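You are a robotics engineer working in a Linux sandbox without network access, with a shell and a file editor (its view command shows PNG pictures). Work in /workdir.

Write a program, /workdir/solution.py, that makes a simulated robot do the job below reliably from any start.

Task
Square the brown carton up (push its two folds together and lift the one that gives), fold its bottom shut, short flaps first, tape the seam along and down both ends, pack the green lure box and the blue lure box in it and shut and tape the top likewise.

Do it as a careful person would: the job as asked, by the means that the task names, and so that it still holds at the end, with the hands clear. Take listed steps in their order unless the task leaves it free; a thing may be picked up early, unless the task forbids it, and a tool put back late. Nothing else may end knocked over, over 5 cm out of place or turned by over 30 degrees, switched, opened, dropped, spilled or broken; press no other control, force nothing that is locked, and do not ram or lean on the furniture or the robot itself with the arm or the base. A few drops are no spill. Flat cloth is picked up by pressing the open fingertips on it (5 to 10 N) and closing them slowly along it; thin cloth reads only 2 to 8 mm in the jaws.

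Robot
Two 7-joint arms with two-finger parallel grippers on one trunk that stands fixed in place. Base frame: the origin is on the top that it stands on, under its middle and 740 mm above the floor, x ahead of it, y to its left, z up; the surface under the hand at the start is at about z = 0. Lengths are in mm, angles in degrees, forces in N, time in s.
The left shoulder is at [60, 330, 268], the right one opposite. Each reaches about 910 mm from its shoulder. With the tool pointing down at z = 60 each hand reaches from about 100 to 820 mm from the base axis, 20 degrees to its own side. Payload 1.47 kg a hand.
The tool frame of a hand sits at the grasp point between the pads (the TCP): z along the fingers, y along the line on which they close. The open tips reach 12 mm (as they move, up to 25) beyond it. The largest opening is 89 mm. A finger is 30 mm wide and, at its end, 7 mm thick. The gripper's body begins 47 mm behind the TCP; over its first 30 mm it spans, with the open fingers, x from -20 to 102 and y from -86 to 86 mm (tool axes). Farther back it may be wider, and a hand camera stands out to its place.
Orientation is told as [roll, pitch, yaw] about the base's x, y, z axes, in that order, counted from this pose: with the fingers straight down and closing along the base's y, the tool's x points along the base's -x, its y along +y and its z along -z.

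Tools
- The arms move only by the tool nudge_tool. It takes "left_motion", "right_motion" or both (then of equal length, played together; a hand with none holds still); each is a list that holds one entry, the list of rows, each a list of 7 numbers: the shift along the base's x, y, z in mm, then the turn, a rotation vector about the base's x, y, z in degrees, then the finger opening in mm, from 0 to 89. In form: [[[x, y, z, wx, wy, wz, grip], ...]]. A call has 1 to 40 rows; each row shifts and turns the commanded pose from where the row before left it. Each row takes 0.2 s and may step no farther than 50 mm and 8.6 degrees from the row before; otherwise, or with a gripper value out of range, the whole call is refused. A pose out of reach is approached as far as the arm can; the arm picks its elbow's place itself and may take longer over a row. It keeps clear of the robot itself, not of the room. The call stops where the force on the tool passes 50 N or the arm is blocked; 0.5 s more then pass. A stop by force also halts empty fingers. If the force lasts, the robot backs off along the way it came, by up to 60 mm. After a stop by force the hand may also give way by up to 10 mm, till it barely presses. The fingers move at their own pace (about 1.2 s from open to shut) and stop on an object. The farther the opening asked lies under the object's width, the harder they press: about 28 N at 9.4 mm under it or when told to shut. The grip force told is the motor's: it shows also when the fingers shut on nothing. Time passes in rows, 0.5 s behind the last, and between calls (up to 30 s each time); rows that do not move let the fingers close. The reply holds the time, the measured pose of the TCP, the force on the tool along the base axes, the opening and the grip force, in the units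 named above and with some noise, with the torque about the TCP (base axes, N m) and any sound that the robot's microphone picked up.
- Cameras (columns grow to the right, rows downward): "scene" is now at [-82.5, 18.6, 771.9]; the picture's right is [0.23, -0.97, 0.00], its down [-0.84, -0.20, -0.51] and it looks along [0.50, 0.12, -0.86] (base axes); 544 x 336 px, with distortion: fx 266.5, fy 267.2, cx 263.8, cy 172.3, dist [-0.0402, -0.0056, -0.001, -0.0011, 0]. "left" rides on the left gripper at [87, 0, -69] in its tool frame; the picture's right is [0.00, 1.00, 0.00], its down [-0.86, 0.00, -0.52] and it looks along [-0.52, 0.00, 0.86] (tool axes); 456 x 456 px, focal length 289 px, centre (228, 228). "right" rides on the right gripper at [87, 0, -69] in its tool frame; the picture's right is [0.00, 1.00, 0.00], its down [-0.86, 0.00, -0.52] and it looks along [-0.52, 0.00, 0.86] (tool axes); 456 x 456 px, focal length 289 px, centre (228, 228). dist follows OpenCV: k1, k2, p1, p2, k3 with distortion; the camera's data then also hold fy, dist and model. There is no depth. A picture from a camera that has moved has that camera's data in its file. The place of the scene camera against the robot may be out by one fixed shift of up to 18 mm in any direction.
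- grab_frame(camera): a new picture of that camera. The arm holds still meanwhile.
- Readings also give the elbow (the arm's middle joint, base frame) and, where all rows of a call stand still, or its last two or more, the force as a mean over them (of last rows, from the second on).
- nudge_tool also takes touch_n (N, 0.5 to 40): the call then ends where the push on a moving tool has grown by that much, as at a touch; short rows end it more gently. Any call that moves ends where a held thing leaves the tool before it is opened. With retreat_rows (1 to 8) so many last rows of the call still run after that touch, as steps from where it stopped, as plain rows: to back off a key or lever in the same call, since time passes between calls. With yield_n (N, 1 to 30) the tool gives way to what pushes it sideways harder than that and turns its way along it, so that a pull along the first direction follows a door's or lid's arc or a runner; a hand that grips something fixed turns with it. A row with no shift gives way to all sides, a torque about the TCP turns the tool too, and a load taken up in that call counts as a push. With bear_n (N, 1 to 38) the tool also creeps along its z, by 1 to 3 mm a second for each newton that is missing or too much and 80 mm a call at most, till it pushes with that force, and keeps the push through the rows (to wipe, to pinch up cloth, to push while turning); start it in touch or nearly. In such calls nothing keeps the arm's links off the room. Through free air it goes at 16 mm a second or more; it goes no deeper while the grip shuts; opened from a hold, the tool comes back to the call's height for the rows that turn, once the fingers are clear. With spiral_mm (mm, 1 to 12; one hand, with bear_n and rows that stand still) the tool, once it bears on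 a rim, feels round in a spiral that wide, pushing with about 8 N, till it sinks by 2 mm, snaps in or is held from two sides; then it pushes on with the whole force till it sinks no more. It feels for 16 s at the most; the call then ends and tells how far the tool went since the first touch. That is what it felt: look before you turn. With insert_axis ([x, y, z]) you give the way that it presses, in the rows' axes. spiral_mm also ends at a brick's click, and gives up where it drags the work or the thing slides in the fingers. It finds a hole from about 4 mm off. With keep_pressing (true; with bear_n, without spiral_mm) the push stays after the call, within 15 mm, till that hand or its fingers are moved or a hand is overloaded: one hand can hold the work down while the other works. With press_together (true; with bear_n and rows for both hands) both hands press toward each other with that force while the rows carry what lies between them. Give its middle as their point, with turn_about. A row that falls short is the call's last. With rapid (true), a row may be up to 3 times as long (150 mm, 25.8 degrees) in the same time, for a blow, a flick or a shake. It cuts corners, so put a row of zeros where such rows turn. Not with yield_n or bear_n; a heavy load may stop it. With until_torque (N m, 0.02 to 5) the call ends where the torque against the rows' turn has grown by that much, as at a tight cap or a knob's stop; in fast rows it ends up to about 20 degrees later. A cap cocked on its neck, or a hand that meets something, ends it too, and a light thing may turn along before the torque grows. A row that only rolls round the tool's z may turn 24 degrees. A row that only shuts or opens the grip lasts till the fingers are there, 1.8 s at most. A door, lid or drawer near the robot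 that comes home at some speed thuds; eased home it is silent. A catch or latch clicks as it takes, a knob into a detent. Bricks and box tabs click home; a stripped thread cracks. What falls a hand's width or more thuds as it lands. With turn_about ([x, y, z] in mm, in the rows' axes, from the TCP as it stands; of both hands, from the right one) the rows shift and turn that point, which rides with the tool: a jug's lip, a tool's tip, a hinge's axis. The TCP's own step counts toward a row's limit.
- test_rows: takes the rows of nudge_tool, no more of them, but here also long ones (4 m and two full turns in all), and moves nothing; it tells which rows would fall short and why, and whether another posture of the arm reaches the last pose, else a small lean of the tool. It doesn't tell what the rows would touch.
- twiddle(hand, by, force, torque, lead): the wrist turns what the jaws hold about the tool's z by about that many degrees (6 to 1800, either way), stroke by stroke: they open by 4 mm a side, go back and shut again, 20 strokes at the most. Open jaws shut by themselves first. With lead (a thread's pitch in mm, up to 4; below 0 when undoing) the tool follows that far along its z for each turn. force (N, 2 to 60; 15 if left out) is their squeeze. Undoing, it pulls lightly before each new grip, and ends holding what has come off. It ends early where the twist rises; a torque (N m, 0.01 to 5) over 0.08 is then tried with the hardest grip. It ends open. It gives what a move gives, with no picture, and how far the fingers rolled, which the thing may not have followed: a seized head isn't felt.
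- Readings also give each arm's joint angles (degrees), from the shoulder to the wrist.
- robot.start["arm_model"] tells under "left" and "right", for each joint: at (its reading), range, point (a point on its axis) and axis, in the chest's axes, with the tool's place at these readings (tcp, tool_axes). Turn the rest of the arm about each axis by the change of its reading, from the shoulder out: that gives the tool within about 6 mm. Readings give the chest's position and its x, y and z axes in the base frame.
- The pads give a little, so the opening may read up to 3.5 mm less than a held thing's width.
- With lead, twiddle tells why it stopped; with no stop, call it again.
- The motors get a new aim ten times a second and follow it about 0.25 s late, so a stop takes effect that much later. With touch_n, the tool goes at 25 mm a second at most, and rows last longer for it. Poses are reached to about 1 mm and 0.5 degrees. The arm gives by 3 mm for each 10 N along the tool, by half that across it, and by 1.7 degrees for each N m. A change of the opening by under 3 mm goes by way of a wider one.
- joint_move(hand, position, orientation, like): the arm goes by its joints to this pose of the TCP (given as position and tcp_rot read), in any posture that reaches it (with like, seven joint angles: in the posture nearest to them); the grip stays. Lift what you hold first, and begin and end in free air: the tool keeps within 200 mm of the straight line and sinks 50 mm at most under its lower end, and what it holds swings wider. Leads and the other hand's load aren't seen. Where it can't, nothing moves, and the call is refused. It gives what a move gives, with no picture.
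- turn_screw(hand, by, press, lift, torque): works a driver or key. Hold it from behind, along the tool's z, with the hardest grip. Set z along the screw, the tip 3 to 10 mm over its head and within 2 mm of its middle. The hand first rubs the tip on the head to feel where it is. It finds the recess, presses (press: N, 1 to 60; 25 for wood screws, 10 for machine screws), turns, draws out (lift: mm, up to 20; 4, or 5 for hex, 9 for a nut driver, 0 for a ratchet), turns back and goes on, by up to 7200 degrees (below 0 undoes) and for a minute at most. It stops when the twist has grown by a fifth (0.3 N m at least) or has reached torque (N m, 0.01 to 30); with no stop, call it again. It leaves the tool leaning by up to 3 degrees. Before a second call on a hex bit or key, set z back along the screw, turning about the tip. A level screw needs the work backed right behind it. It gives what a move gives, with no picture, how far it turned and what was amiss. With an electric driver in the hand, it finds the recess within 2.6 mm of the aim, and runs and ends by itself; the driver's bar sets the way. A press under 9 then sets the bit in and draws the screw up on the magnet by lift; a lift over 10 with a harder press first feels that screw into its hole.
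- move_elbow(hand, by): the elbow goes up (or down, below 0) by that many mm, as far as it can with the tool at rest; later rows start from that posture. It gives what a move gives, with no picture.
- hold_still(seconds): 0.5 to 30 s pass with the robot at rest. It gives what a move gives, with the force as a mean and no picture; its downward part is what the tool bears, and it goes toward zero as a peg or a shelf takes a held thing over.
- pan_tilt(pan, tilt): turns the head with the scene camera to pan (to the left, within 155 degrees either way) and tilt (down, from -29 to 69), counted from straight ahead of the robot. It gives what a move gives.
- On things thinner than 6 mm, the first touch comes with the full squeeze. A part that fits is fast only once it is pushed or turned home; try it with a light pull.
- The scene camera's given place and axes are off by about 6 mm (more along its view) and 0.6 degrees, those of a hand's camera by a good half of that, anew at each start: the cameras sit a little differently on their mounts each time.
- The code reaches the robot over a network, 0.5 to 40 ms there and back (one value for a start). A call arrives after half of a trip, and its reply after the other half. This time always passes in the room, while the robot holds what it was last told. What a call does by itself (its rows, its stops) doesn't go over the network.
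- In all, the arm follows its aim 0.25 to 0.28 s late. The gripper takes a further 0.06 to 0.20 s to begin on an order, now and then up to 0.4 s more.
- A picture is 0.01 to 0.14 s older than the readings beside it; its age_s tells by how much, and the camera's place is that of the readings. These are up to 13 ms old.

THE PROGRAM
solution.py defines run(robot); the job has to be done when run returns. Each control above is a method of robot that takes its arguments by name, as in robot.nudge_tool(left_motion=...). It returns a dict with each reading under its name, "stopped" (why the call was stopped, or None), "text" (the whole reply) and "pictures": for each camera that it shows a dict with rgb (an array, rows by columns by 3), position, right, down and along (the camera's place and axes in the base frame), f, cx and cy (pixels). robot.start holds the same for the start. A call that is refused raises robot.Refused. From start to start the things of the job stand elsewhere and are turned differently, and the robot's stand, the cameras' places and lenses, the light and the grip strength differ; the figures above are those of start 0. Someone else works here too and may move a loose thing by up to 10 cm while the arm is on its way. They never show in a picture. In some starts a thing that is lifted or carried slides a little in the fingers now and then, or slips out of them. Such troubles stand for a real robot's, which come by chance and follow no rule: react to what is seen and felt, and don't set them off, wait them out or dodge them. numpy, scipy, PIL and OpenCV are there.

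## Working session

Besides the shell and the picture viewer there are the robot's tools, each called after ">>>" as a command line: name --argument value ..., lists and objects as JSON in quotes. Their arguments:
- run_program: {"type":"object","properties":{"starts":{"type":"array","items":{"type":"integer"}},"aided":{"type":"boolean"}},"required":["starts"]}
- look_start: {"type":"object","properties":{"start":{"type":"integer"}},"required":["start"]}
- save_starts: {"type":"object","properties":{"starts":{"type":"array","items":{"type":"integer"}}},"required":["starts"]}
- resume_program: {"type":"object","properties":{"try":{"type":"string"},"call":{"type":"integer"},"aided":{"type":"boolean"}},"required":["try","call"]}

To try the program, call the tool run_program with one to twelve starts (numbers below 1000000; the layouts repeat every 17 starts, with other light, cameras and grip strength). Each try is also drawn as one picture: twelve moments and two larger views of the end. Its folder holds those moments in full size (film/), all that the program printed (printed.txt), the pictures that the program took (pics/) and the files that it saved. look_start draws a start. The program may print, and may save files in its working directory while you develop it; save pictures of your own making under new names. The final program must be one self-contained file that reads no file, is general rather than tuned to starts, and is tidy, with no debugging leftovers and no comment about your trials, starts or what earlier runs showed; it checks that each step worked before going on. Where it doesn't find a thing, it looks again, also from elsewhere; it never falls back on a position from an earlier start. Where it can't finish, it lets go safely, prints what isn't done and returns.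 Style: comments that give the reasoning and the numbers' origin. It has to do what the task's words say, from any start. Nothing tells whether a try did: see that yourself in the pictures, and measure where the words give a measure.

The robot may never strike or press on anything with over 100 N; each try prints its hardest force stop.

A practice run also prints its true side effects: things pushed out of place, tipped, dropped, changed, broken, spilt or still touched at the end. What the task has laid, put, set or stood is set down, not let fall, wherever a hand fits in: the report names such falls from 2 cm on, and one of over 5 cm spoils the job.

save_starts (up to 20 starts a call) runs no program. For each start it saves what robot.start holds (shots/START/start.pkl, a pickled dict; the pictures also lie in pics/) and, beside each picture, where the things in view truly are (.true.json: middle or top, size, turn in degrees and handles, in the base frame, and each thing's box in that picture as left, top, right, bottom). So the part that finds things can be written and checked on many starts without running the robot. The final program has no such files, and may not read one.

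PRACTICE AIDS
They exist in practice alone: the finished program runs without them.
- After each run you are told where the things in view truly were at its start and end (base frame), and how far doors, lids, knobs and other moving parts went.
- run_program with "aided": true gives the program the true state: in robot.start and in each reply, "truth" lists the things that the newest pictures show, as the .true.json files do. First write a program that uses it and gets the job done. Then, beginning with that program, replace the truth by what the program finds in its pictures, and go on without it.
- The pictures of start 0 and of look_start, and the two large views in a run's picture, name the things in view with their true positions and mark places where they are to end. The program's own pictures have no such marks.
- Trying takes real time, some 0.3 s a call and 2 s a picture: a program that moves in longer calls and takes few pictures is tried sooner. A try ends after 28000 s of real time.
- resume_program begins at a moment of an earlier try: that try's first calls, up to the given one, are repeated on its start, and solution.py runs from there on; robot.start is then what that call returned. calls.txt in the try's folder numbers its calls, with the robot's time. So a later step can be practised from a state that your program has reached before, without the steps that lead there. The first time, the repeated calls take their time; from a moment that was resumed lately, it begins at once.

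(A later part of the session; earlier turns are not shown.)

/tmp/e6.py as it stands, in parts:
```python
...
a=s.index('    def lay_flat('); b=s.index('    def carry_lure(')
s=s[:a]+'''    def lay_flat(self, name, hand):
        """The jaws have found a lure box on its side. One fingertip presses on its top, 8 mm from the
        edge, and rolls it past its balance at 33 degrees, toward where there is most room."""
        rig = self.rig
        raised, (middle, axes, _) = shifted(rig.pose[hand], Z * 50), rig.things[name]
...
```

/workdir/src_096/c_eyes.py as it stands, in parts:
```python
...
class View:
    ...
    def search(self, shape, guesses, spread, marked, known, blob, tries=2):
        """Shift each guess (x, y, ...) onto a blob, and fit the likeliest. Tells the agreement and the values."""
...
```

>>> run_program --starts '[142,143,144,145,146,147,148,149,150,151,152,153]' --aided true

```text
start 142: the program ran to its end; ended at 807 s after 469 calls; force stops 0; side effects: none; picture: runs/101_start142/film.png
truly, at the start (base frame, mm): green lure box middle [229.0, 78.0, 16.0], turned -177.0 degrees; brown carton inside top [194.0, -87.0, 79.0], turned -88.0 degrees; blue lure box middle [218.0, 293.0, 16.0], turned -147.0 degrees; carton leaflet middle [576.0, -156.0, 133.0], turned -81.0 degrees; brown carton front top flap middle [312.0, -82.0, 2.0], turned to 0.0 degrees (shut 90.0, open 0.0); brown carton back top flap middle [318.0, -232.0, 11.0], turned to 0.0 degrees (shut 90.0, open 0.0); brown carton left top flap middle [307.0, -47.0, 8.0], turned to 0.0 degrees (shut 90.0, open 0.0); yellow wiping cloth middle [581.0, 176.0, 22.0]; red sock middle [437.0, 363.0, 22.0]; brown carton left wall middle [229.0, -51.0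, 8.0], turned to 2.0 degrees (shut 90.0, open 0.0); brown carton back wall middle [237.0, -235.0, 11.0], turned to 178.0 degrees (shut 90.0, open 0.0); washing basket middle [622.0, 264.0, 25.0], turned -90.0 degrees; blue wiping cloth middle [623.0, 319.0, 21.0]; brown carton left bottom flap middle [152.0, -54.0, 8.0], turned to 0.0 degrees (shut 90.0, open 0.0); brown carton front bottom flap middle [149.0, -89.0, 2.0], turned to 0.0 degrees (shut 90.0, open 0.0); brown carton back bottom flap middle [156.0, -239.0, 11.0], turned to 0.0 degrees (shut 90.0, open 0.0)
truly, at the end (base frame, mm): green lure box middle [301.0, -37.0, 23.0], turned 122.0 degrees; brown carton inside top [302.0, -30.0, 8.0], turned -88.0 degrees; red tape gun middle [182.0, -490.0, 29.0], turned -14.0 degrees; red sock middle [437.0, 363.0, 22.0]; red sock middle [421.0, -670.0, 24.0]; teal t-shirt middle [626.0, -579.0, 39.0]; shirt basket middle [622.0, -576.0, 35.0], turned -90.0 degrees
truly, parts that move: brown carton front top flap turns from 90 (shut) to 0 (open) degrees: 0 at the start, -1.5 to 90.3 on the way, 90 at the end; brown carton back top flap turns from 90 (shut) to 0 (open) degrees: 0 at the start, 0 to 90.3 on the way, 90 at the end; brown carton left top flap turns from 90 (shut) to 0 (open) degrees: 0 at the start, 0 to 95.9 on the way, 89.7 at the end; brown carton left wall turns from 90 (shut) to 0 (open) degrees: 2 at the start, 2 to 130.9 on the way, 89.5 at the end; brown carton back wall turns from 90 (shut) to 0 (open) degrees: 178 at the start, 49.1 to 178 on the way, 90.5 at the end; brown carton left bottom flap turns from 90 (shut) to 0 (open) degrees: 0 at the start, -6.1 to 145.4 on the way, 89.7 at the end; brown carton front bottom flap turns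 from 90 (shut) to 0 (open) degrees: 0 at the start, 0 to 90.3 on the way, 90 at the end; brown carton back bottom flap turns from 90 (shut) to 0 (open) degrees: 0 at the start, -1.3 to 90.3 on the way, 90 at the end
Could not tape the top: stopped in row 7 (right hand): the held thing left the tool; the commanded pose is now the measured one.
The carton is packed and taped.

start 143: the program ran to its end; ended at 761 s after 422 calls; force stops 0; side effects: none; picture: runs/101_start143/film.png
truly, at the start (base frame, mm): green lure box middle [192.0, 120.0, 16.0], turned 162.0 degrees; brown carton inside top [113.0, -149.0, 79.0], turned -72.0 degrees; blue lure box middle [249.0, 267.0, 16.0], turned 92.0 degrees; carton leaflet middle [596.0, -173.0, 133.0], turned -96.0 degrees; yellow wiping cloth middle [581.0, 176.0, 22.0]; red sock middle [437.0, 363.0, 22.0]; washing basket middle [622.0, 264.0, 25.0], turned -90.0 degrees; brown carton back top flap middle [272.0, -254.0, 11.0], turned to 0.0 degrees (shut 90.0, open 0.0); blue wiping cloth middle [623.0, 319.0, 21.0]; brown carton front top flap middle [225.0, -112.0, 2.0], turned to 0.0 degrees (shut 90.0, open 0.0); brown carton left top flap middle [210.0, -80.0, 8.0], turned to 0.0 degrees (shut 90.0, open 0.0); brown carton back wall middle [195.0, -280.0, 11.0], turned to 178.0 degrees (shut 90.0, open 0.0); brown carton left wall middle [137.0, -104.0, 8.0], turned to 2.0 degrees (shut 90.0, open 0.0); red tape gun middle [275.0, -505.0, 29.0], turned 17.0 degrees; brown carton back bottom flap middle [118.0, -305.0, 11.0], turned to 0.0 degrees (shut 90.0, open 0.0)
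truly, at the end (base frame, mm): green lure box middle [302.0, -32.0, 23.0], turned 120.0 degrees; brown carton inside top [302.0, -28.0, 8.0], turned -90.0 degrees; blue lure box middle [302.0, -21.0, 55.0], turned 120.0 degrees; red tape gun middle [278.0, -511.0, 29.0], turned 17.0 degrees; red sock middle [437.0, 363.0, 22.0]; red sock middle [421.0, -670.0, 24.0]; teal t-shirt middle [626.0, -579.0, 39.0]; shirt basket middle [622.0, -576.0, 35.0], turned -90.0 degrees
truly, parts that move: brown carton back top flap turns from 90 (shut) to 0 (open) degrees: 0 at the start, 0 to 90.3 on the way, 90 at the end; brown carton front top flap turns from 90 (shut) to 0 (open) degrees: 0 at the start, -1.9 to 90.3 on the way, 90 at the end; brown carton left top flap turns from 90 (shut) to 0 (open) degrees: 0 at the start, 0 to 96 on the way, 89.7 at the end; brown carton back wall turns from 90 (shut) to 0 (open) degrees: 178 at the start, 49.8 to 178 on the way, 90.4 at the end; brown carton left wall turns from 90 (shut) to 0 (open) degrees: 2 at the start, 2 to 130.2 on the way, 89.6 at the end; brown carton back bottom flap turns from 90 (shut) to 0 (open) degrees: 0 at the start, -1.2 to 90.3 on the way, 90 at the end; brown carton right top flap turns from 90 (shut) to 0 (open) degrees: -0 at the start, -0 to 93.7 on the way, 89.7 at the end; brown carton right wall turns from 90 (shut) to 0 (open) degrees: 2 at the start, 2 to 130.2 on the way, 89.6 at the end
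The carton is packed and taped.

start 144: the program ran to its end; ended at 875 s after 501 calls; force stops 0; side effects: none; picture: runs/101_start144/film.png
truly, at the start (base frame, mm): green lure box middle [312.0, 116.0, 16.0], turned -176.0 degrees; brown carton inside top [133.0, -132.0, 79.0], turned -69.0 degrees; blue lure box middle [295.0, 238.0, 16.0], turned -19.0 degrees; carton leaflet middle [617.0, -185.0, 133.0], turned -91.0 degrees; yellow wiping cloth middle [581.0, 176.0, 22.0]; brown carton back top flap middle [297.0, -230.0, 11.0], turned to 0.0 degrees (shut 90.0, open 0.0); red sock middle [437.0, 363.0, 22.0]; brown carton back wall middle [220.0, -259.0, 11.0], turned to 178.0 degrees (shut 90.0, open 0.0); washing basket middle [622.0, 264.0, 25.0], turned -90.0 degrees; blue wiping cloth middle [623.0, 319.0, 21.0]; brown carton front top flap middle [244.0, -90.0, 2.0], turned to 0.0 degrees (shut 90.0, open 0.0); brown carton left top flap middle [228.0, -58.0, 8.0], turned to 0.0 degrees (shut 90.0, open 0.0); brown carton back bottom flap middle [144.0, -288.0, 11.0], turned to 0.0 degrees (shut 90.0, open 0.0); brown carton left wall middle [155.0, -86.0, 8.0], turned to 2.0 degrees (shut 90.0, open 0.0); red tape gun middle [175.0, -487.0, 29.0], turned -9.0 degrees; brown carton front bottom flap middle [91.0, -147.0, 2.0], turned to 0.0 degrees (shut 90.0, open 0.0)
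truly, at the end (base frame, mm): brown carton middle [376.0, -24.0, 45.0], turned -89.0 degrees; blue lure box middle [300.0, -34.0, 55.0], turned -58.0 degrees; red tape gun middle [178.0, -488.0, 29.0], turned -9.0 degrees; red sock middle [437.0, 363.0, 22.0]; red sock middle [421.0, -670.0, 24.0]; teal t-shirt middle [626.0, -579.0, 39.0]; shirt basket middle [622.0, -576.0, 35.0], turned -90.0 degrees
truly, parts that move: brown carton back top flap turns from 90 (shut) to 0 (open) degrees: 0 at the start, -0.7 to 90.3 on the way, 90 at the end; brown carton back wall turns from 90 (shut) to 0 (open) degrees: 178 at the start, 49.9 to 178 on the way, 91.1 at the end; brown carton front top flap turns from 90 (shut) to 0 (open) degrees: 0 at the start, -1.6 to 90.3 on the way, 90 at the end; brown carton left top flap turns from 90 (shut) to 0 (open) degrees: 0 at the start, 0 to 95.5 on the way, 89.7 at the end; brown carton back bottom flap turns from 90 (shut) to 0 (open) degrees: 0 at the start, -1.2 to 90.3 on the way, 90 at the end; brown carton left wall turns from 90 (shut) to 0 (open) degrees: 2 at the start, 2 to 130.1 on the way, 88.9 at the end; brown carton front bottom flap turns from 90 (shut) to 0 (open) degrees: 0 at the start, 0 to 90.3 on the way, 90 at the end; brown carton right wall turns from 90 (shut) to 0 (open) degrees: 2 at the start, 2 to 130.1 on the way, 88.9 at the end
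Could not tape the bottom: stopped in row 8 (right hand): the held thing left the tool; the commanded pose is now the measured one.
Could not pack the green lure box: the fingers landed on something beside the green lure box.
The carton is packed and taped.

start 145: the program ran to its end; ended at 819 s after 468 calls; force stops 0; side effects: none; picture: runs/101_start145/film.png
truly, at the start (base frame, mm): green lure box middle [262.0, 151.0, 16.0], turned 1.0 degrees; brown carton inside top [112.0, -154.0, 79.0], turned -100.0 degrees; blue lure box middle [255.0, 330.0, 16.0], turned -124.0 degrees; carton leaflet middle [574.0, -167.0, 133.0], turned -93.0 degrees; brown carton left top flap middle [231.0, -140.0, 8.0], turned to 0.0 degrees (shut 90.0, open 0.0); brown carton front top flap middle [228.0, -175.0, 2.0], turned to 0.0 degrees (shut 90.0, open 0.0); yellow wiping cloth middle [581.0, 176.0, 22.0]; red sock middle [437.0, 363.0, 22.0]; brown carton back top flap middle [202.0, -323.0, 11.0], turned to 0.0 degrees (shut 90.0, open 0.0); washing basket middle [622.0, 264.0, 25.0], turned -90.0 degrees; brown carton left wall middle [154.0, -126.0, 8.0], turned to 2.0 degrees (shut 90.0, open 0.0); blue wiping cloth middle [623.0, 319.0, 21.0]; brown carton back wall middle [122.0, -308.0, 11.0], turned to 178.0 degrees (shut 90.0, open 0.0); brown carton left bottom flap middle [78.0, -112.0, 8.0], turned to 0.0 degrees (shut 90.0, open 0.0); red tape gun middle [195.0, -517.0, 29.0], turned -6.0 degrees
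truly, at the end (base frame, mm): brown carton middle [383.0, -31.0, 45.0], turned -89.0 degrees; green lure box middle [312.0, -32.0, 23.0], turned 121.0 degrees; blue lure box middle [310.0, -29.0, 55.0], turned -59.0 degrees; red tape gun middle [195.0, -516.0, 29.0], turned -6.0 degrees; red sock middle [437.0, 363.0, 22.0]; red sock middle [421.0, -670.0, 24.0]; teal t-shirt middle [626.0, -579.0, 39.0]; shirt basket middle [622.0, -576.0, 35.0], turned -90.0 degrees; brown carton right wall middle [308.0, -144.0, 45.0], turned to 89.7 degrees (shut 90.0, open 0.0)
truly, parts that move: brown carton left top flap turns from 90 (shut) to 0 (open) degrees: 0 at the start, 0 to 95.1 on the way, 89.7 at the end; brown carton front top flap turns from 90 (shut) to 0 (open) degrees: 0 at the start, -1.7 to 90.3 on the way, 90 at the end; brown carton back top flap turns from 90 (shut) to 0 (open) degrees: 0 at the start, -0.1 to 90.3 on the way, 90 at the end; brown carton left wall turns from 90 (shut) to 0 (open) degrees: 2 at the start, 2 to 131.9 on the way, 89.7 at the end; brown carton back wall turns from 90 (shut) to 0 (open) degrees: 178 at the start, 48.1 to 178 on the way, 90.3 at the end; brown carton left bottom flap turns from 90 (shut) to 0 (open) degrees: 0 at the start, -5.9 to 147.5 on the way, 89.7 at the end; brown carton front bottom flap turns from 90 (shut) to 0 (open) degrees: 0 at the start, 0 to 90.3 on the way, 90 at the end; brown carton back bottom flap turns from 90 (shut) to 0 (open) degrees: 0 at the start, -1.3 to 90.3 on the way, 90 at the end
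The carton is packed and taped.

start 146: the program ran to its end; ended at 830 s after 460 calls; force stops 0; side effects: none; picture: runs/101_start146/film.png
truly, at the start (base frame, mm): green lure box middle [239.0, 184.0, 16.0], turned 12.0 degrees; brown carton inside top [93.0, -15.0, 79.0], turned -86.0 degrees; blue lure box middle [215.0, 334.0, 16.0], turned 152.0 degrees; carton leaflet middle [584.0, -113.0, 133.0], turned -91.0 degrees; red tape gun middle [187.0, -471.0, 29.0], turned 7.0 degrees; teal t-shirt middle [626.0, -530.0, 39.0]; shirt basket middle [622.0, -526.0, 35.0], turned -90.0 degrees; brown carton back top flap middle [221.0, -156.0, 11.0], turned to 0.0 degrees (shut 90.0, open 0.0); red sock middle [420.0, -620.0, 24.0]; brown carton back wall middle [140.0, -162.0, 11.0], turned to 178.0 degrees (shut 90.0, open 0.0)
truly, at the end (base frame, mm): brown carton middle [383.0, -27.0, 45.0], turned -90.0 degrees; blue lure box middle [308.0, -29.0, 55.0], turned 121.0 degrees; red sock middle [437.0, 413.0, 22.0]; red tape gun middle [186.0, -470.0, 29.0], turned 7.0 degrees; red sock middle [420.0, -620.0, 24.0]; teal t-shirt middle [626.0, -530.0, 39.0]; shirt basket middle [622.0, -526.0, 35.0], turned -90.0 degrees
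truly, parts that move: brown carton back top flap turns from 90 (shut) to 0 (open) degrees: 0 at the start, 0 to 90.3 on the way, 90 at the end; brown carton back wall turns from 90 (shut) to 0 (open) degrees: 178 at the start, 49.5 to 178 on the way, 90.8 at the end; brown carton front top flap turns from 90 (shut) to 0 (open) degrees: 0 at the start, -1.6 to 90.3 on the way, 90 at the end; brown carton left top flap turns from 90 (shut) to 0 (open) degrees: 0 at the start, 0 to 94.9 on the way, 89.7 at the end; brown carton right top flap turns from 90 (shut) to 0 (open) degrees: -0 at the start, -0 to 92.7 on the way, 89.7 at the end; brown carton left wall turns from 90 (shut) to 0 (open) degrees: 2 at the start, 2 to 130.5 on the way, 89.2 at the end; brown carton right wall turns from 90 (shut) to 0 (open) degrees: 2 at the start, 2 to 130.5 on the way, 89.2 at the end; brown carton back bottom flap turns from 90 (shut) to 0 (open) degrees: 0 at the start, -1.3 to 90.3 on the way, 90 at the end
The carton is packed and taped.

start 147: the program ran to its end; ended at 798 s after 438 calls; force stops 0; side effects: none; picture: runs/101_start147/film.png
truly, at the start (base frame, mm): green lure box middle [227.0, 159.0, 16.0], turned 157.0 degrees; brown carton inside top [112.0, -88.0, 79.0], turned -114.0 degrees; blue lure box middle [273.0, 327.0, 16.0], turned 38.0 degrees; carton leaflet middle [565.0, -162.0, 133.0], turned -87.0 degrees; red sock middle [437.0, 363.0, 22.0]; blue wiping cloth middle [624.0, 318.0, 21.0]; yellow wiping cloth middle [581.0, 176.0, 22.0]; washing basket middle [622.0, 264.0, 25.0], turned -90.0 degrees; brown carton left top flap middle [231.0, -103.0, 8.0], turned to 0.0 degrees (shut 90.0, open 0.0); brown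 carton front top flap middle [220.0, -136.0, 2.0], turned to 0.0 degrees (shut 90.0, open 0.0); brown carton left wall middle [160.0, -71.0, 8.0], turned to 2.0 degrees (shut 90.0, open 0.0); brown carton back top flap middle [159.0, -273.0, 11.0], turned to 0.0 degrees (shut 90.0, open 0.0); brown carton left bottom flap middle [90.0, -40.0, 8.0], turned to 0.0 degrees (shut 90.0, open 0.0)
truly, at the end (base frame, mm): brown carton middle [381.0, -30.0, 45.0], turned -89.0 degrees; green lure box middle [307.0, -26.0, 23.0], turned 121.0 degrees; blue lure box middle [306.0, -27.0, 55.0], turned 122.0 degrees; red tape gun middle [273.0, -487.0, 29.0], turned 11.0 degrees; red sock middle [437.0, 363.0, 22.0]; red sock middle [420.0, -670.0, 24.0]; teal t-shirt middle [626.0, -580.0, 39.0]; shirt basket middle [622.0, -576.0, 35.0], turned -90.0 degrees
truly, parts that move: brown carton left top flap turns from 90 (shut) to 0 (open) degrees: 0 at the start, 0 to 95.6 on the way, 89.7 at the end; brown carton front top flap turns from 90 (shut) to 0 (open) degrees: 0 at the start, -1.6 to 90.3 on the way, 90 at the end; brown carton left wall turns from 90 (shut) to 0 (open) degrees: 2 at the start, 2 to 131.2 on the way, 89.6 at the end; brown carton back top flap turns from 90 (shut) to 0 (open) degrees: 0 at the start, 0 to 90.3 on the way, 90 at the end; brown carton left bottom flap turns from 90 (shut) to 0 (open) degrees: 0 at the start, -6 to 146.1 on the way, 89.7 at the end; brown carton right top flap turns from 90 (shut) to 0 (open) degrees: -0 at the start, -0 to 93.6 on the way, 89.7 at the end; brown carton front bottom flap turns from 90 (shut) to 0 (open) degrees: 0 at the start, 0 to 90.3 on the way, 90 at the end; brown carton back bottom flap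 turns from 90 (shut) to 0 (open) degrees: 0 at the start, -1.3 to 90.3 on the way, 90 at the end
The carton is packed and taped.

start 148: the program ran to its end; ended at 989 s after 574 calls; force stops 0; side effects: none; picture: runs/101_start148/film.png
truly, at the start (base frame, mm): green lure box middle [311.0, 236.0, 16.0], turned -118.0 degrees; brown carton inside top [129.0, -136.0, 79.0], turned -67.0 degrees; blue lure box middle [183.0, 260.0, 16.0], turned 107.0 degrees; carton leaflet middle [584.0, -159.0, 133.0], turned -89.0 degrees; teal t-shirt middle [626.0, -580.0, 39.0]; shirt basket middle [622.0, -576.0, 35.0], turned -90.0 degrees; red sock middle [437.0, 363.0, 22.0]; brown carton back top flap middle [297.0, -226.0, 11.0], turned to 0.0 degrees (shut 90.0, open 0.0); yellow wiping cloth middle [581.0, 176.0, 22.0]; washing basket middle [622.0, 264.0, 25.0], turned -90.0 degrees; blue wiping cloth middle [624.0, 318.0, 21.0]; brown carton back wall middle [222.0, -259.0, 11.0], turned to 178.0 degrees (shut 90.0, open 0.0); red sock middle [420.0, -670.0, 24.0]; red tape gun middle [177.0, -525.0, 29.0], turned 1.0 degrees; brown carton front top flap middle [237.0, -89.0, 2.0], turned to 0.0 degrees (shut 90.0, open 0.0)
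truly, at the end (base frame, mm): brown carton middle [377.0, -26.0, 45.0], turned -89.0 degrees; green lure box middle [300.0, -37.0, 23.0], turned 121.0 degrees; brown carton inside top [300.0, -27.0, 8.0], turned -89.0 degrees; red sock middle [437.0, 363.0, 22.0]; red tape gun middle [178.0, -525.0, 29.0], turned 1.0 degrees; red sock middle [420.0, -670.0, 24.0]; teal t-shirt middle [628.0, -580.0, 39.0]; shirt basket middle [624.0, -577.0, 35.0], turned -90.0 degrees
truly, parts that move: brown carton back top flap turns from 90 (shut) to 0 (open) degrees: 0 at the start, -0.2 to 90.3 on the way, 90 at the end; brown carton back wall turns from 90 (shut) to 0 (open) degrees: 178 at the start, 49.2 to 178 on the way, 90.2 at the end; brown carton front top flap turns from 90 (shut) to 0 (open) degrees: 0 at the start, -1.5 to 90.3 on the way, 90 at the end; brown carton back bottom flap turns from 90 (shut) to 0 (open) degrees: 0 at the start, 0 to 90.3 on the way, 90 at the end; brown carton left top flap turns from 90 (shut) to 0 (open) degrees: 0 at the start, 0 to 96.2 on the way, 89.7 at the end; brown carton left wall turns from 90 (shut) to 0 (open) degrees: 2 at the start, 2 to 130.8 on the way, 89.8 at the end; brown carton front bottom flap turns from 90 (shut) to 0 (open) degrees: 0 at the start, 0 to 90.3 on the way, 90 at the end; brown carton left bottom flap turns from 90 (shut) to 0 (open) degrees: 0 at the start, -6 to 147.6 on the way, 89.7 at the end
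Could not tape the bottom: what the right hand held has slipped out.
Could not tape the bottom: the tape gun is not to be seen on the bench.
The carton is packed and taped.

start 149: the program ran to its end; ended at 870 s after 499 calls; force stops 0; side effects: none; picture: runs/101_start149/film.png
truly, at the start (base frame, mm): green lure box middle [299.0, 163.0, 16.0], turned 111.0 degrees; brown carton inside top [121.0, -77.0, 79.0], turned -73.0 degrees; blue lure box middle [111.0, 149.0, 16.0], turned -171.0 degrees; carton leaflet middle [583.0, -216.0, 133.0], turned -82.0 degrees; red sock middle [437.0, 313.0, 22.0]; yellow wiping cloth middle [581.0, 126.0, 22.0]; brown carton back top flap middle [279.0, -184.0, 11.0], turned to 0.0 degrees (shut 90.0, open 0.0); blue wiping cloth middle [624.0, 268.0, 21.0]; washing basket middle [622.0, 214.0, 25.0], turned -90.0 degrees; brown carton front top flap middle [234.0, -41.0, 2.0], turned to 0.0 degrees (shut 90.0, open 0.0); brown carton back wall middle [202.0, -209.0, 11.0], turned to 178.0 degrees (shut 90.0, open 0.0); brown carton left top flap middle [220.0, -9.0, 8.0], turned to 0.0 degrees (shut 90.0, open 0.0); brown carton left wall middle [146.0, -32.0, 8.0], turned to 2.0 degrees (shut 90.0, open 0.0); brown carton back bottom flap middle [124.0, -233.0, 11.0], turned to 0.0 degrees (shut 90.0, open 0.0)
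truly, at the end (base frame, mm): brown carton middle [383.0, -33.0, 45.0], turned -90.0 degrees; green lure box middle [309.0, -29.0, 23.0], turned 121.0 degrees; blue lure box middle [308.0, -29.0, 55.0], turned -59.0 degrees; red tape gun middle [205.0, -565.0, 29.0], turned 32.0 degrees; red sock middle [437.0, 313.0, 22.0]; red sock middle [420.0, -720.0, 24.0]; carton leaflet middle [583.0, -216.0, 133.0], turned -82.0 degrees; teal t-shirt middle [626.0, -630.0, 39.0]; brown carton right wall middle [307.0, -146.0, 45.0], turned to 89.6 degrees (shut 90.0, open 0.0)
truly, parts that move: brown carton back top flap turns from 90 (shut) to 0 (open) degrees: 0 at the start, 0 to 90.3 on the way, 90 at the end; brown carton front top flap turns from 90 (shut) to 0 (open) degrees: 0 at the start, -1.9 to 90.3 on the way, 90 at the end; brown carton back wall turns from 90 (shut) to 0 (open) degrees: 178 at the start, 48.1 to 178 on the way, 90.4 at the end; brown carton left top flap turns from 90 (shut) to 0 (open) degrees: 0 at the start, 0 to 95.2 on the way, 89.7 at the end; brown carton left wall turns from 90 (shut) to 0 (open) degrees: 2 at the start, 2 to 131.8 on the way, 89.6 at the end; brown carton back bottom flap turns from 90 (shut) to 0 (open) degrees: 0 at the start, -1.3 to 90.3 on the way, 90 at the end; brown carton right top flap turns from 90 (shut) to 0 (open) degrees: -0 at the start, -0 to 92.7 on the way, 89.7 at the end; brown carton right wall turns from 90 (shut) to 0 (open) degrees: 2 at the start, 2 to 131.9 on the way, 89.6 at the end
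The carton is packed and taped.

start 150: the program ran to its end; ended at 875 s after 513 calls; force stops 0; side effects: none; picture: runs/101_start150/film.png
truly, at the start (base frame, mm): green lure box middle [220.0, 101.0, 16.0], turned -159.0 degrees; brown carton inside top [92.0, -118.0, 79.0], turned -103.0 degrees; blue lure box middle [291.0, 314.0, 16.0], turned -31.0 degrees; carton leaflet middle [589.0, -160.0, 133.0], turned -94.0 degrees; red sock middle [437.0, 363.0, 22.0]; yellow wiping cloth middle [581.0, 176.0, 22.0]; blue wiping cloth middle [624.0, 318.0, 21.0]; washing basket middle [622.0, 264.0, 25.0], turned -90.0 degrees; brown carton left top flap middle [211.0, -110.0, 8.0], turned to 0.0 degrees (shut 90.0, open 0.0); brown carton front top flap middle [207.0, -145.0, 2.0], turned to 0.0 degrees (shut 90.0, open 0.0); brown carton back top flap middle [174.0, -291.0, 11.0], turned to 0.0 degrees (shut 90.0, open 0.0); brown carton left wall middle [136.0, -92.0, 8.0], turned to 2.0 degrees (shut 90.0, open 0.0); brown carton back wall middle [95.0, -273.0, 11.0], turned to 178.0 degrees (shut 90.0, open 0.0)
truly, at the end (base frame, mm): brown carton middle [382.0, -30.0, 45.0], turned -89.0 degrees; blue lure box middle [306.0, -36.0, 55.0], turned -58.0 degrees; red tape gun middle [198.0, -486.0, 29.0], turned -14.0 degrees; red sock middle [437.0, 363.0, 22.0]; red sock middle [420.0, -670.0, 24.0]; teal t-shirt middle [626.0, -580.0, 39.0]; shirt basket middle [622.0, -576.0, 35.0], turned -90.0 degrees; brown carton right wall middle [307.0, -144.0, 45.0], turned to 89.3 degrees (shut 90.0, open 0.0)
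truly, parts that move: brown carton left top flap turns from 90 (shut) to 0 (open) degrees: 0 at the start, 0 to 95.7 on the way, 89.7 at the end; brown carton front top flap turns from 90 (shut) to 0 (open) degrees: 0 at the start, -2.1 to 90.3 on the way, 90 at the end; brown carton back top flap turns from 90 (shut) to 0 (open) degrees: 0 at the start, 0 to 90.3 on the way, 90 at the end; brown carton left wall turns from 90 (shut) to 0 (open) degrees: 2 at the start, 2 to 131.4 on the way, 89.3 at the end; brown carton back wall turns from 90 (shut) to 0 (open) degrees: 178 at the start, 48.6 to 178 on the way, 90.7 at the end; brown carton left bottom flap turns from 90 (shut) to 0 (open) degrees: 0 at the start, -5.8 to 146.5 on the way, 89.7 at the end; brown carton front bottom flap turns from 90 (shut) to 0 (open) degrees: 0 at the start, 0 to 90.3 on the way, 90 at the end; brown carton back bottom flap turns from 90 (shut) to 0 (open) degrees: 0 at the start, 0 to 90.3 on the way, 90 at the end
Could not tape the bottom: stopped in row 8 (right hand): the held thing left the tool; the commanded pose is now the measured one.
Could not tape the top: stopped in row 12 (right hand): the held thing left the tool; the commanded pose is now the measured one.
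The carton is packed and taped.

start 151: the program ran to its end; ended at 842 s after 488 calls; force stops 0; side effects: none; picture: runs/101_start151/film.png
truly, at the start (base frame, mm): green lure box middle [254.0, 130.0, 16.0], turned 178.0 degrees; brown carton inside top [122.0, -149.0, 79.0], turned -98.0 degrees; blue lure box middle [240.0, 268.0, 16.0], turned 136.0 degrees; carton leaflet middle [610.0, -163.0, 133.0], turned -94.0 degrees; brown carton front top flap middle [239.0, -167.0, 2.0], turned to 0.0 degrees (shut 90.0, open 0.0); brown carton back top flap middle [217.0, -315.0, 11.0], turned to 0.0 degrees (shut 90.0, open 0.0); brown carton left top flap middle [240.0, -131.0, 8.0], turned to 0.0 degrees (shut 90.0, open 0.0); yellow wiping cloth middle [581.0, 176.0, 22.0]; red sock middle [437.0, 363.0, 22.0]; brown carton left wall middle [164.0, -120.0, 8.0], turned to 2.0 degrees (shut 90.0, open 0.0); brown carton back wall middle [136.0, -303.0, 11.0], turned to 178.0 degrees (shut 90.0, open 0.0); washing basket middle [622.0, 264.0, 25.0], turned -90.0 degrees; blue wiping cloth middle [623.0, 319.0, 21.0]
truly, at the end (base frame, mm): brown carton middle [376.0, -29.0, 45.0], turned -90.0 degrees; green lure box middle [295.0, -33.0, 23.0], turned -59.0 degrees; blue lure box middle [295.0, -21.0, 55.0], turned 120.0 degrees; red tape gun middle [190.0, -532.0, 29.0], turned 20.0 degrees; red sock middle [437.0, 363.0, 22.0]; red sock middle [421.0, -670.0, 24.0]; teal t-shirt middle [626.0, -579.0, 39.0]; shirt basket middle [622.0, -576.0, 35.0], turned -90.0 degrees
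truly, parts that move: brown carton front top flap turns from 90 (shut) to 0 (open) degrees: 0 at the start, -2.1 to 90.3 on the way, 90 at the end; brown carton back top flap turns from 90 (shut) to 0 (open) degrees: 0 at the start, -0.1 to 90.3 on the way, 90 at the end; brown carton left top flap turns from 90 (shut) to 0 (open) degrees: 0 at the start, 0 to 96.4 on the way, 89.7 at the end; brown carton left wall turns from 90 (shut) to 0 (open) degrees: 2 at the start, 2 to 129.9 on the way, 89.7 at the end; brown carton back wall turns from 90 (shut) to 0 (open) degrees: 178 at the start, 50.1 to 178 on the way, 90.3 at the end; brown carton left bottom flap turns from 90 (shut) to 0 (open) degrees: 0 at the start, -5.9 to 146.4 on the way, 89.7 at the end; brown carton front bottom flap turns from 90 (shut) to 0 (open) degrees: 0 at the start, 0 to 90.3 on the way, 90 at the end; brown carton back bottom flap turns from 90 (shut) to 0 (open) degrees: 0 at the start, -1 to 90.3 on the way, 90 at the end
Could not slide the carton into place and set the head camera: the fingers landed on something beside the green lure box.
The carton is packed and taped.

start 152: the program ran to its end; ended at 817 s after 464 calls; force stops 0; side effects: none; picture: runs/101_start152/film.png
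truly, at the start (base frame, mm): green lure box middle [129.0, 113.0, 16.0], turned -36.0 degrees; brown carton inside top [117.0, -91.0, 79.0], turned -107.0 degrees; blue lure box middle [299.0, 316.0, 16.0], turned -98.0 degrees; red sock middle [437.0, 363.0, 22.0]; blue wiping cloth middle [623.0, 319.0, 21.0]; yellow wiping cloth middle [581.0, 176.0, 22.0]; washing basket middle [622.0, 264.0, 25.0], turned -90.0 degrees; carton leaflet middle [556.0, -166.0, 133.0], turned -92.0 degrees; brown carton left top flap middle [237.0, -92.0, 8.0], turned to 0.0 degrees (shut 90.0, open 0.0); brown carton front top flap middle [230.0, -126.0, 2.0], turned to 0.0 degrees (shut 90.0, open 0.0); brown carton left wall middle [163.0, -69.0, 8.0], turned to 2.0 degrees (shut 90.0, open 0.0); brown carton back top flap middle [186.0, -269.0, 11.0], turned to 0.0 degrees (shut 90.0, open 0.0); brown carton left bottom flap middle [89.0, -46.0, 8.0], turned to 0.0 degrees (shut 90.0, open 0.0); brown carton front bottom flap middle [75.0, -78.0, 2.0], turned to 0.0 degrees (shut 90.0, open 0.0); brown carton back wall middle [108.0, -245.0, 11.0], turned to 178.0 degrees (shut 90.0, open 0.0)
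truly, at the end (base frame, mm): brown carton middle [378.0, -31.0, 45.0], turned -89.0 degrees; green lure box middle [304.0, -27.0, 23.0], turned -59.0 degrees; blue lure box middle [303.0, -26.0, 55.0], turned -59.0 degrees; red tape gun middle [189.0, -500.0, 29.0], turned 11.0 degrees; red sock middle [437.0, 363.0, 22.0]; red sock middle [421.0, -670.0, 24.0]; teal t-shirt middle [626.0, -579.0, 39.0]; shirt basket middle [622.0, -576.0, 35.0], turned -90.0 degrees
truly, parts that move: brown carton left top flap turns from 90 (shut) to 0 (open) degrees: 0 at the start, 0 to 95.1 on the way, 89.8 at the end; brown carton front top flap turns from 90 (shut) to 0 (open) degrees: 0 at the start, -3.2 to 90.3 on the way, 90 at the end; brown carton left wall turns from 90 (shut) to 0 (open) degrees: 2 at the start, 2 to 130.8 on the way, 89.6 at the end; brown carton back top flap turns from 90 (shut) to 0 (open) degrees: 0 at the start, -0.1 to 90.3 on the way, 90.1 at the end; brown carton left bottom flap turns from 90 (shut) to 0 (open) degrees: 0 at the start, -6.1 to 145.3 on the way, 89.7 at the end; brown carton front bottom flap turns from 90 (shut) to 0 (open) degrees: 0 at the start, 0 to 90.3 on the way, 90 at the end; brown carton back wall turns from 90 (shut) to 0 (open) degrees: 178 at the start, 49.2 to 178 on the way, 90.4 at the end; brown carton right top flap turns from 90 (shut) to 0 (open) degrees: -0 at the start, -0 to 92.8 on the way, 89.8 at the end
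Could not slide the carton into place and set the head camera: the fingers landed on something beside the blue lure box.
The carton is packed and taped.

start 153: the program ran to its end; ended at 823 s after 473 calls; force stops 0; side effects: none; picture: runs/101_start153/film.png
truly, at the start (base frame, mm): green lure box middle [296.0, 145.0, 16.0], turned 12.0 degrees; brown carton inside top [203.0, -73.0, 79.0], turned -3.0 degrees; blue lure box middle [223.0, 287.0, 16.0], turned 149.0 degrees; red sock middle [437.0, 363.0, 22.0]; carton leaflet middle [585.0, -163.0, 133.0], turned -86.0 degrees; yellow wiping cloth middle [581.0, 176.0, 22.0]; blue wiping cloth middle [624.0, 318.0, 21.0]; washing basket middle [622.0, 264.0, 25.0], turned -90.0 degrees; brown carton right bottom flap middle [385.0, -123.0, 4.0], turned to -0.0 degrees (shut 90.0, open 0.0); brown carton back bottom flap middle [350.0, -125.0, 11.0], turned to 0.0 degrees (shut 90.0, open 0.0); brown carton back top flap middle [358.0, 38.0, 11.0], turned to 0.0 degrees (shut 90.0, open 0.0); red tape gun middle [189.0, -512.0, 29.0], turned 12.0 degrees; teal t-shirt middle [626.0, -580.0, 39.0]; brown carton back wall middle [354.0, -43.0, 11.0], turned to 178.0 degrees (shut 90.0, open 0.0); shirt basket middle [622.0, -576.0, 35.0], turned -90.0 degrees; brown carton front bottom flap middle [200.0, -117.0, 2.0], turned to 0.0 degrees (shut 90.0, open 0.0)
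truly, at the end (base frame, mm): brown carton middle [378.0, -33.0, 45.0], turned -90.0 degrees; green lure box middle [301.0, -33.0, 23.0], turned -58.0 degrees; blue lure box middle [300.0, -45.0, 55.0], turned 122.0 degrees; red tape gun middle [191.0, -511.0, 29.0], turned 12.0 degrees; red sock middle [437.0, 363.0, 22.0]; red sock middle [420.0, -670.0, 24.0]; teal t-shirt middle [626.0, -580.0, 39.0]; shirt basket middle [622.0, -576.0, 35.0], turned -90.0 degrees; brown carton right wall middle [301.0, -146.0, 45.0], turned to 89.0 degrees (shut 90.0, open 0.0)
truly, parts that move: brown carton right bottom flap turns from 90 (shut) to 0 (open) degrees: -0 at the start, -0.4 to 147.5 on the way, 89.7 at the end; brown carton back bottom flap turns from 90 (shut) to 0 (open) degrees: 0 at the start, -1.2 to 90.3 on the way, 90 at the end; brown carton back top flap turns from 90 (shut) to 0 (open) degrees: 0 at the start, -0.8 to 90.3 on the way, 89.9 at the end; brown carton back wall turns from 90 (shut) to 0 (open) degrees: 178 at the start, 49 to 178 on the way, 91 at the end; brown carton front bottom flap turns from 90 (shut) to 0 (open) degrees: 0 at the start, 0 to 90.3 on the way, 90 at the end; brown carton left bottom flap turns from 90 (shut) to 0 (open) degrees: 0 at the start, -6 to 147.7 on the way, 89.7 at the end; brown carton left wall turns from 90 (shut) to 0 (open) degrees: 2 at the start, 2 to 131 on the way, 89 at the end; brown carton left top flap turns from 90 (shut) to 0 (open) degrees: 0 at the start, 0 to 96.3 on the way, 89.7 at the end
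The carton is packed and taped.
```

```bash
cd /workdir/dev; ./sm 101; grep -n -E "fallen_gun|TROUBLE|flip_gun|tip_gun|slide_gun|drag|PRINT" ../runs/101_start148/log.txt | cut -c1-150; cat > ends.py <<'E'
import sys,glob,re
from PIL import Image,ImageDraw
ds=sorted(glob.glob(f'/workdir/runs/{sys.argv[1]}_start*'),key=lambda d:int(re.search(r'start(\d+)',d)[1]))
o=Image.new('RGB',(4*400,250*((len(ds)+3)//4)))
for i,d in enumerate(ds):
    f=sorted(glob.glob(d+'/pics/*_scene.png'))[-1]
    im=Image.open(f).convert('RGB').crop((110,40,510,290))
    ImageDraw.Draw(im).text((4,4),d.split('/')[-1],fill=(255,255,0))
    o.paste(im,(i%4*400,i//4*250))
o.save('/workdir/v/a.png')
E
python3 ends.py 101
```

```text
101_start142: 
    [11 #348] stopped in row 7 (right hand): the held thing left the tool; the comma
101_start143: 
101_start144: 
    [6 #169] stopped in row 8 (right hand): the held thing left the tool; the comma
    [8 #315] the fingers landed on something beside the green lure box ["('turn the
101_start145: 
101_start146: 
101_start147: 
101_start148: 
    [6 #208] what the right hand held has slipped out ["('tape the bottom', lambda:
    [6 #227] the tape gun is not to be seen on the bench ["('tape the bottom', lamb
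101_start149: 
101_start150: 
    [6 #186] stopped in row 8 (right hand): the held thing left the tool; the comma
    [11 #469] stopped in row 12 (right hand): the held thing left the tool; the comm
101_start151: 
    [1 #39] the fingers landed on something beside the green lure box ['fold, acro
101_start152: 
    [1 #20] the fingers landed on something beside the blue lure box ['fold, acros
101_start153: 
275:TROUBLE what the right hand held has slipped out ["('tape the bottom', lambda: self.tape(HALF_OPEN)),", 'self.strip(carton)']
277:PRINT Could not tape the bottom: what the right hand held has slipped out.
299:TROUBLE the tape gun is not to be seen on the bench ["('tape the bottom', lambda: self.tape(HALF_OPEN)),", 'self.fetch_gun(waist)']
301:PRINT Could not tape the bottom: the tape gun is not to be seen on the bench.
321:   > fallen_gun ([ 367.1 -328.2   51.8] ..)
330:   > tip_gun None
350:   > slide_gun None
369:   > slide_gun None
394:   > slide_gun None
720:   > slide_gun None
723:PRINT The carton is packed and taped.
```

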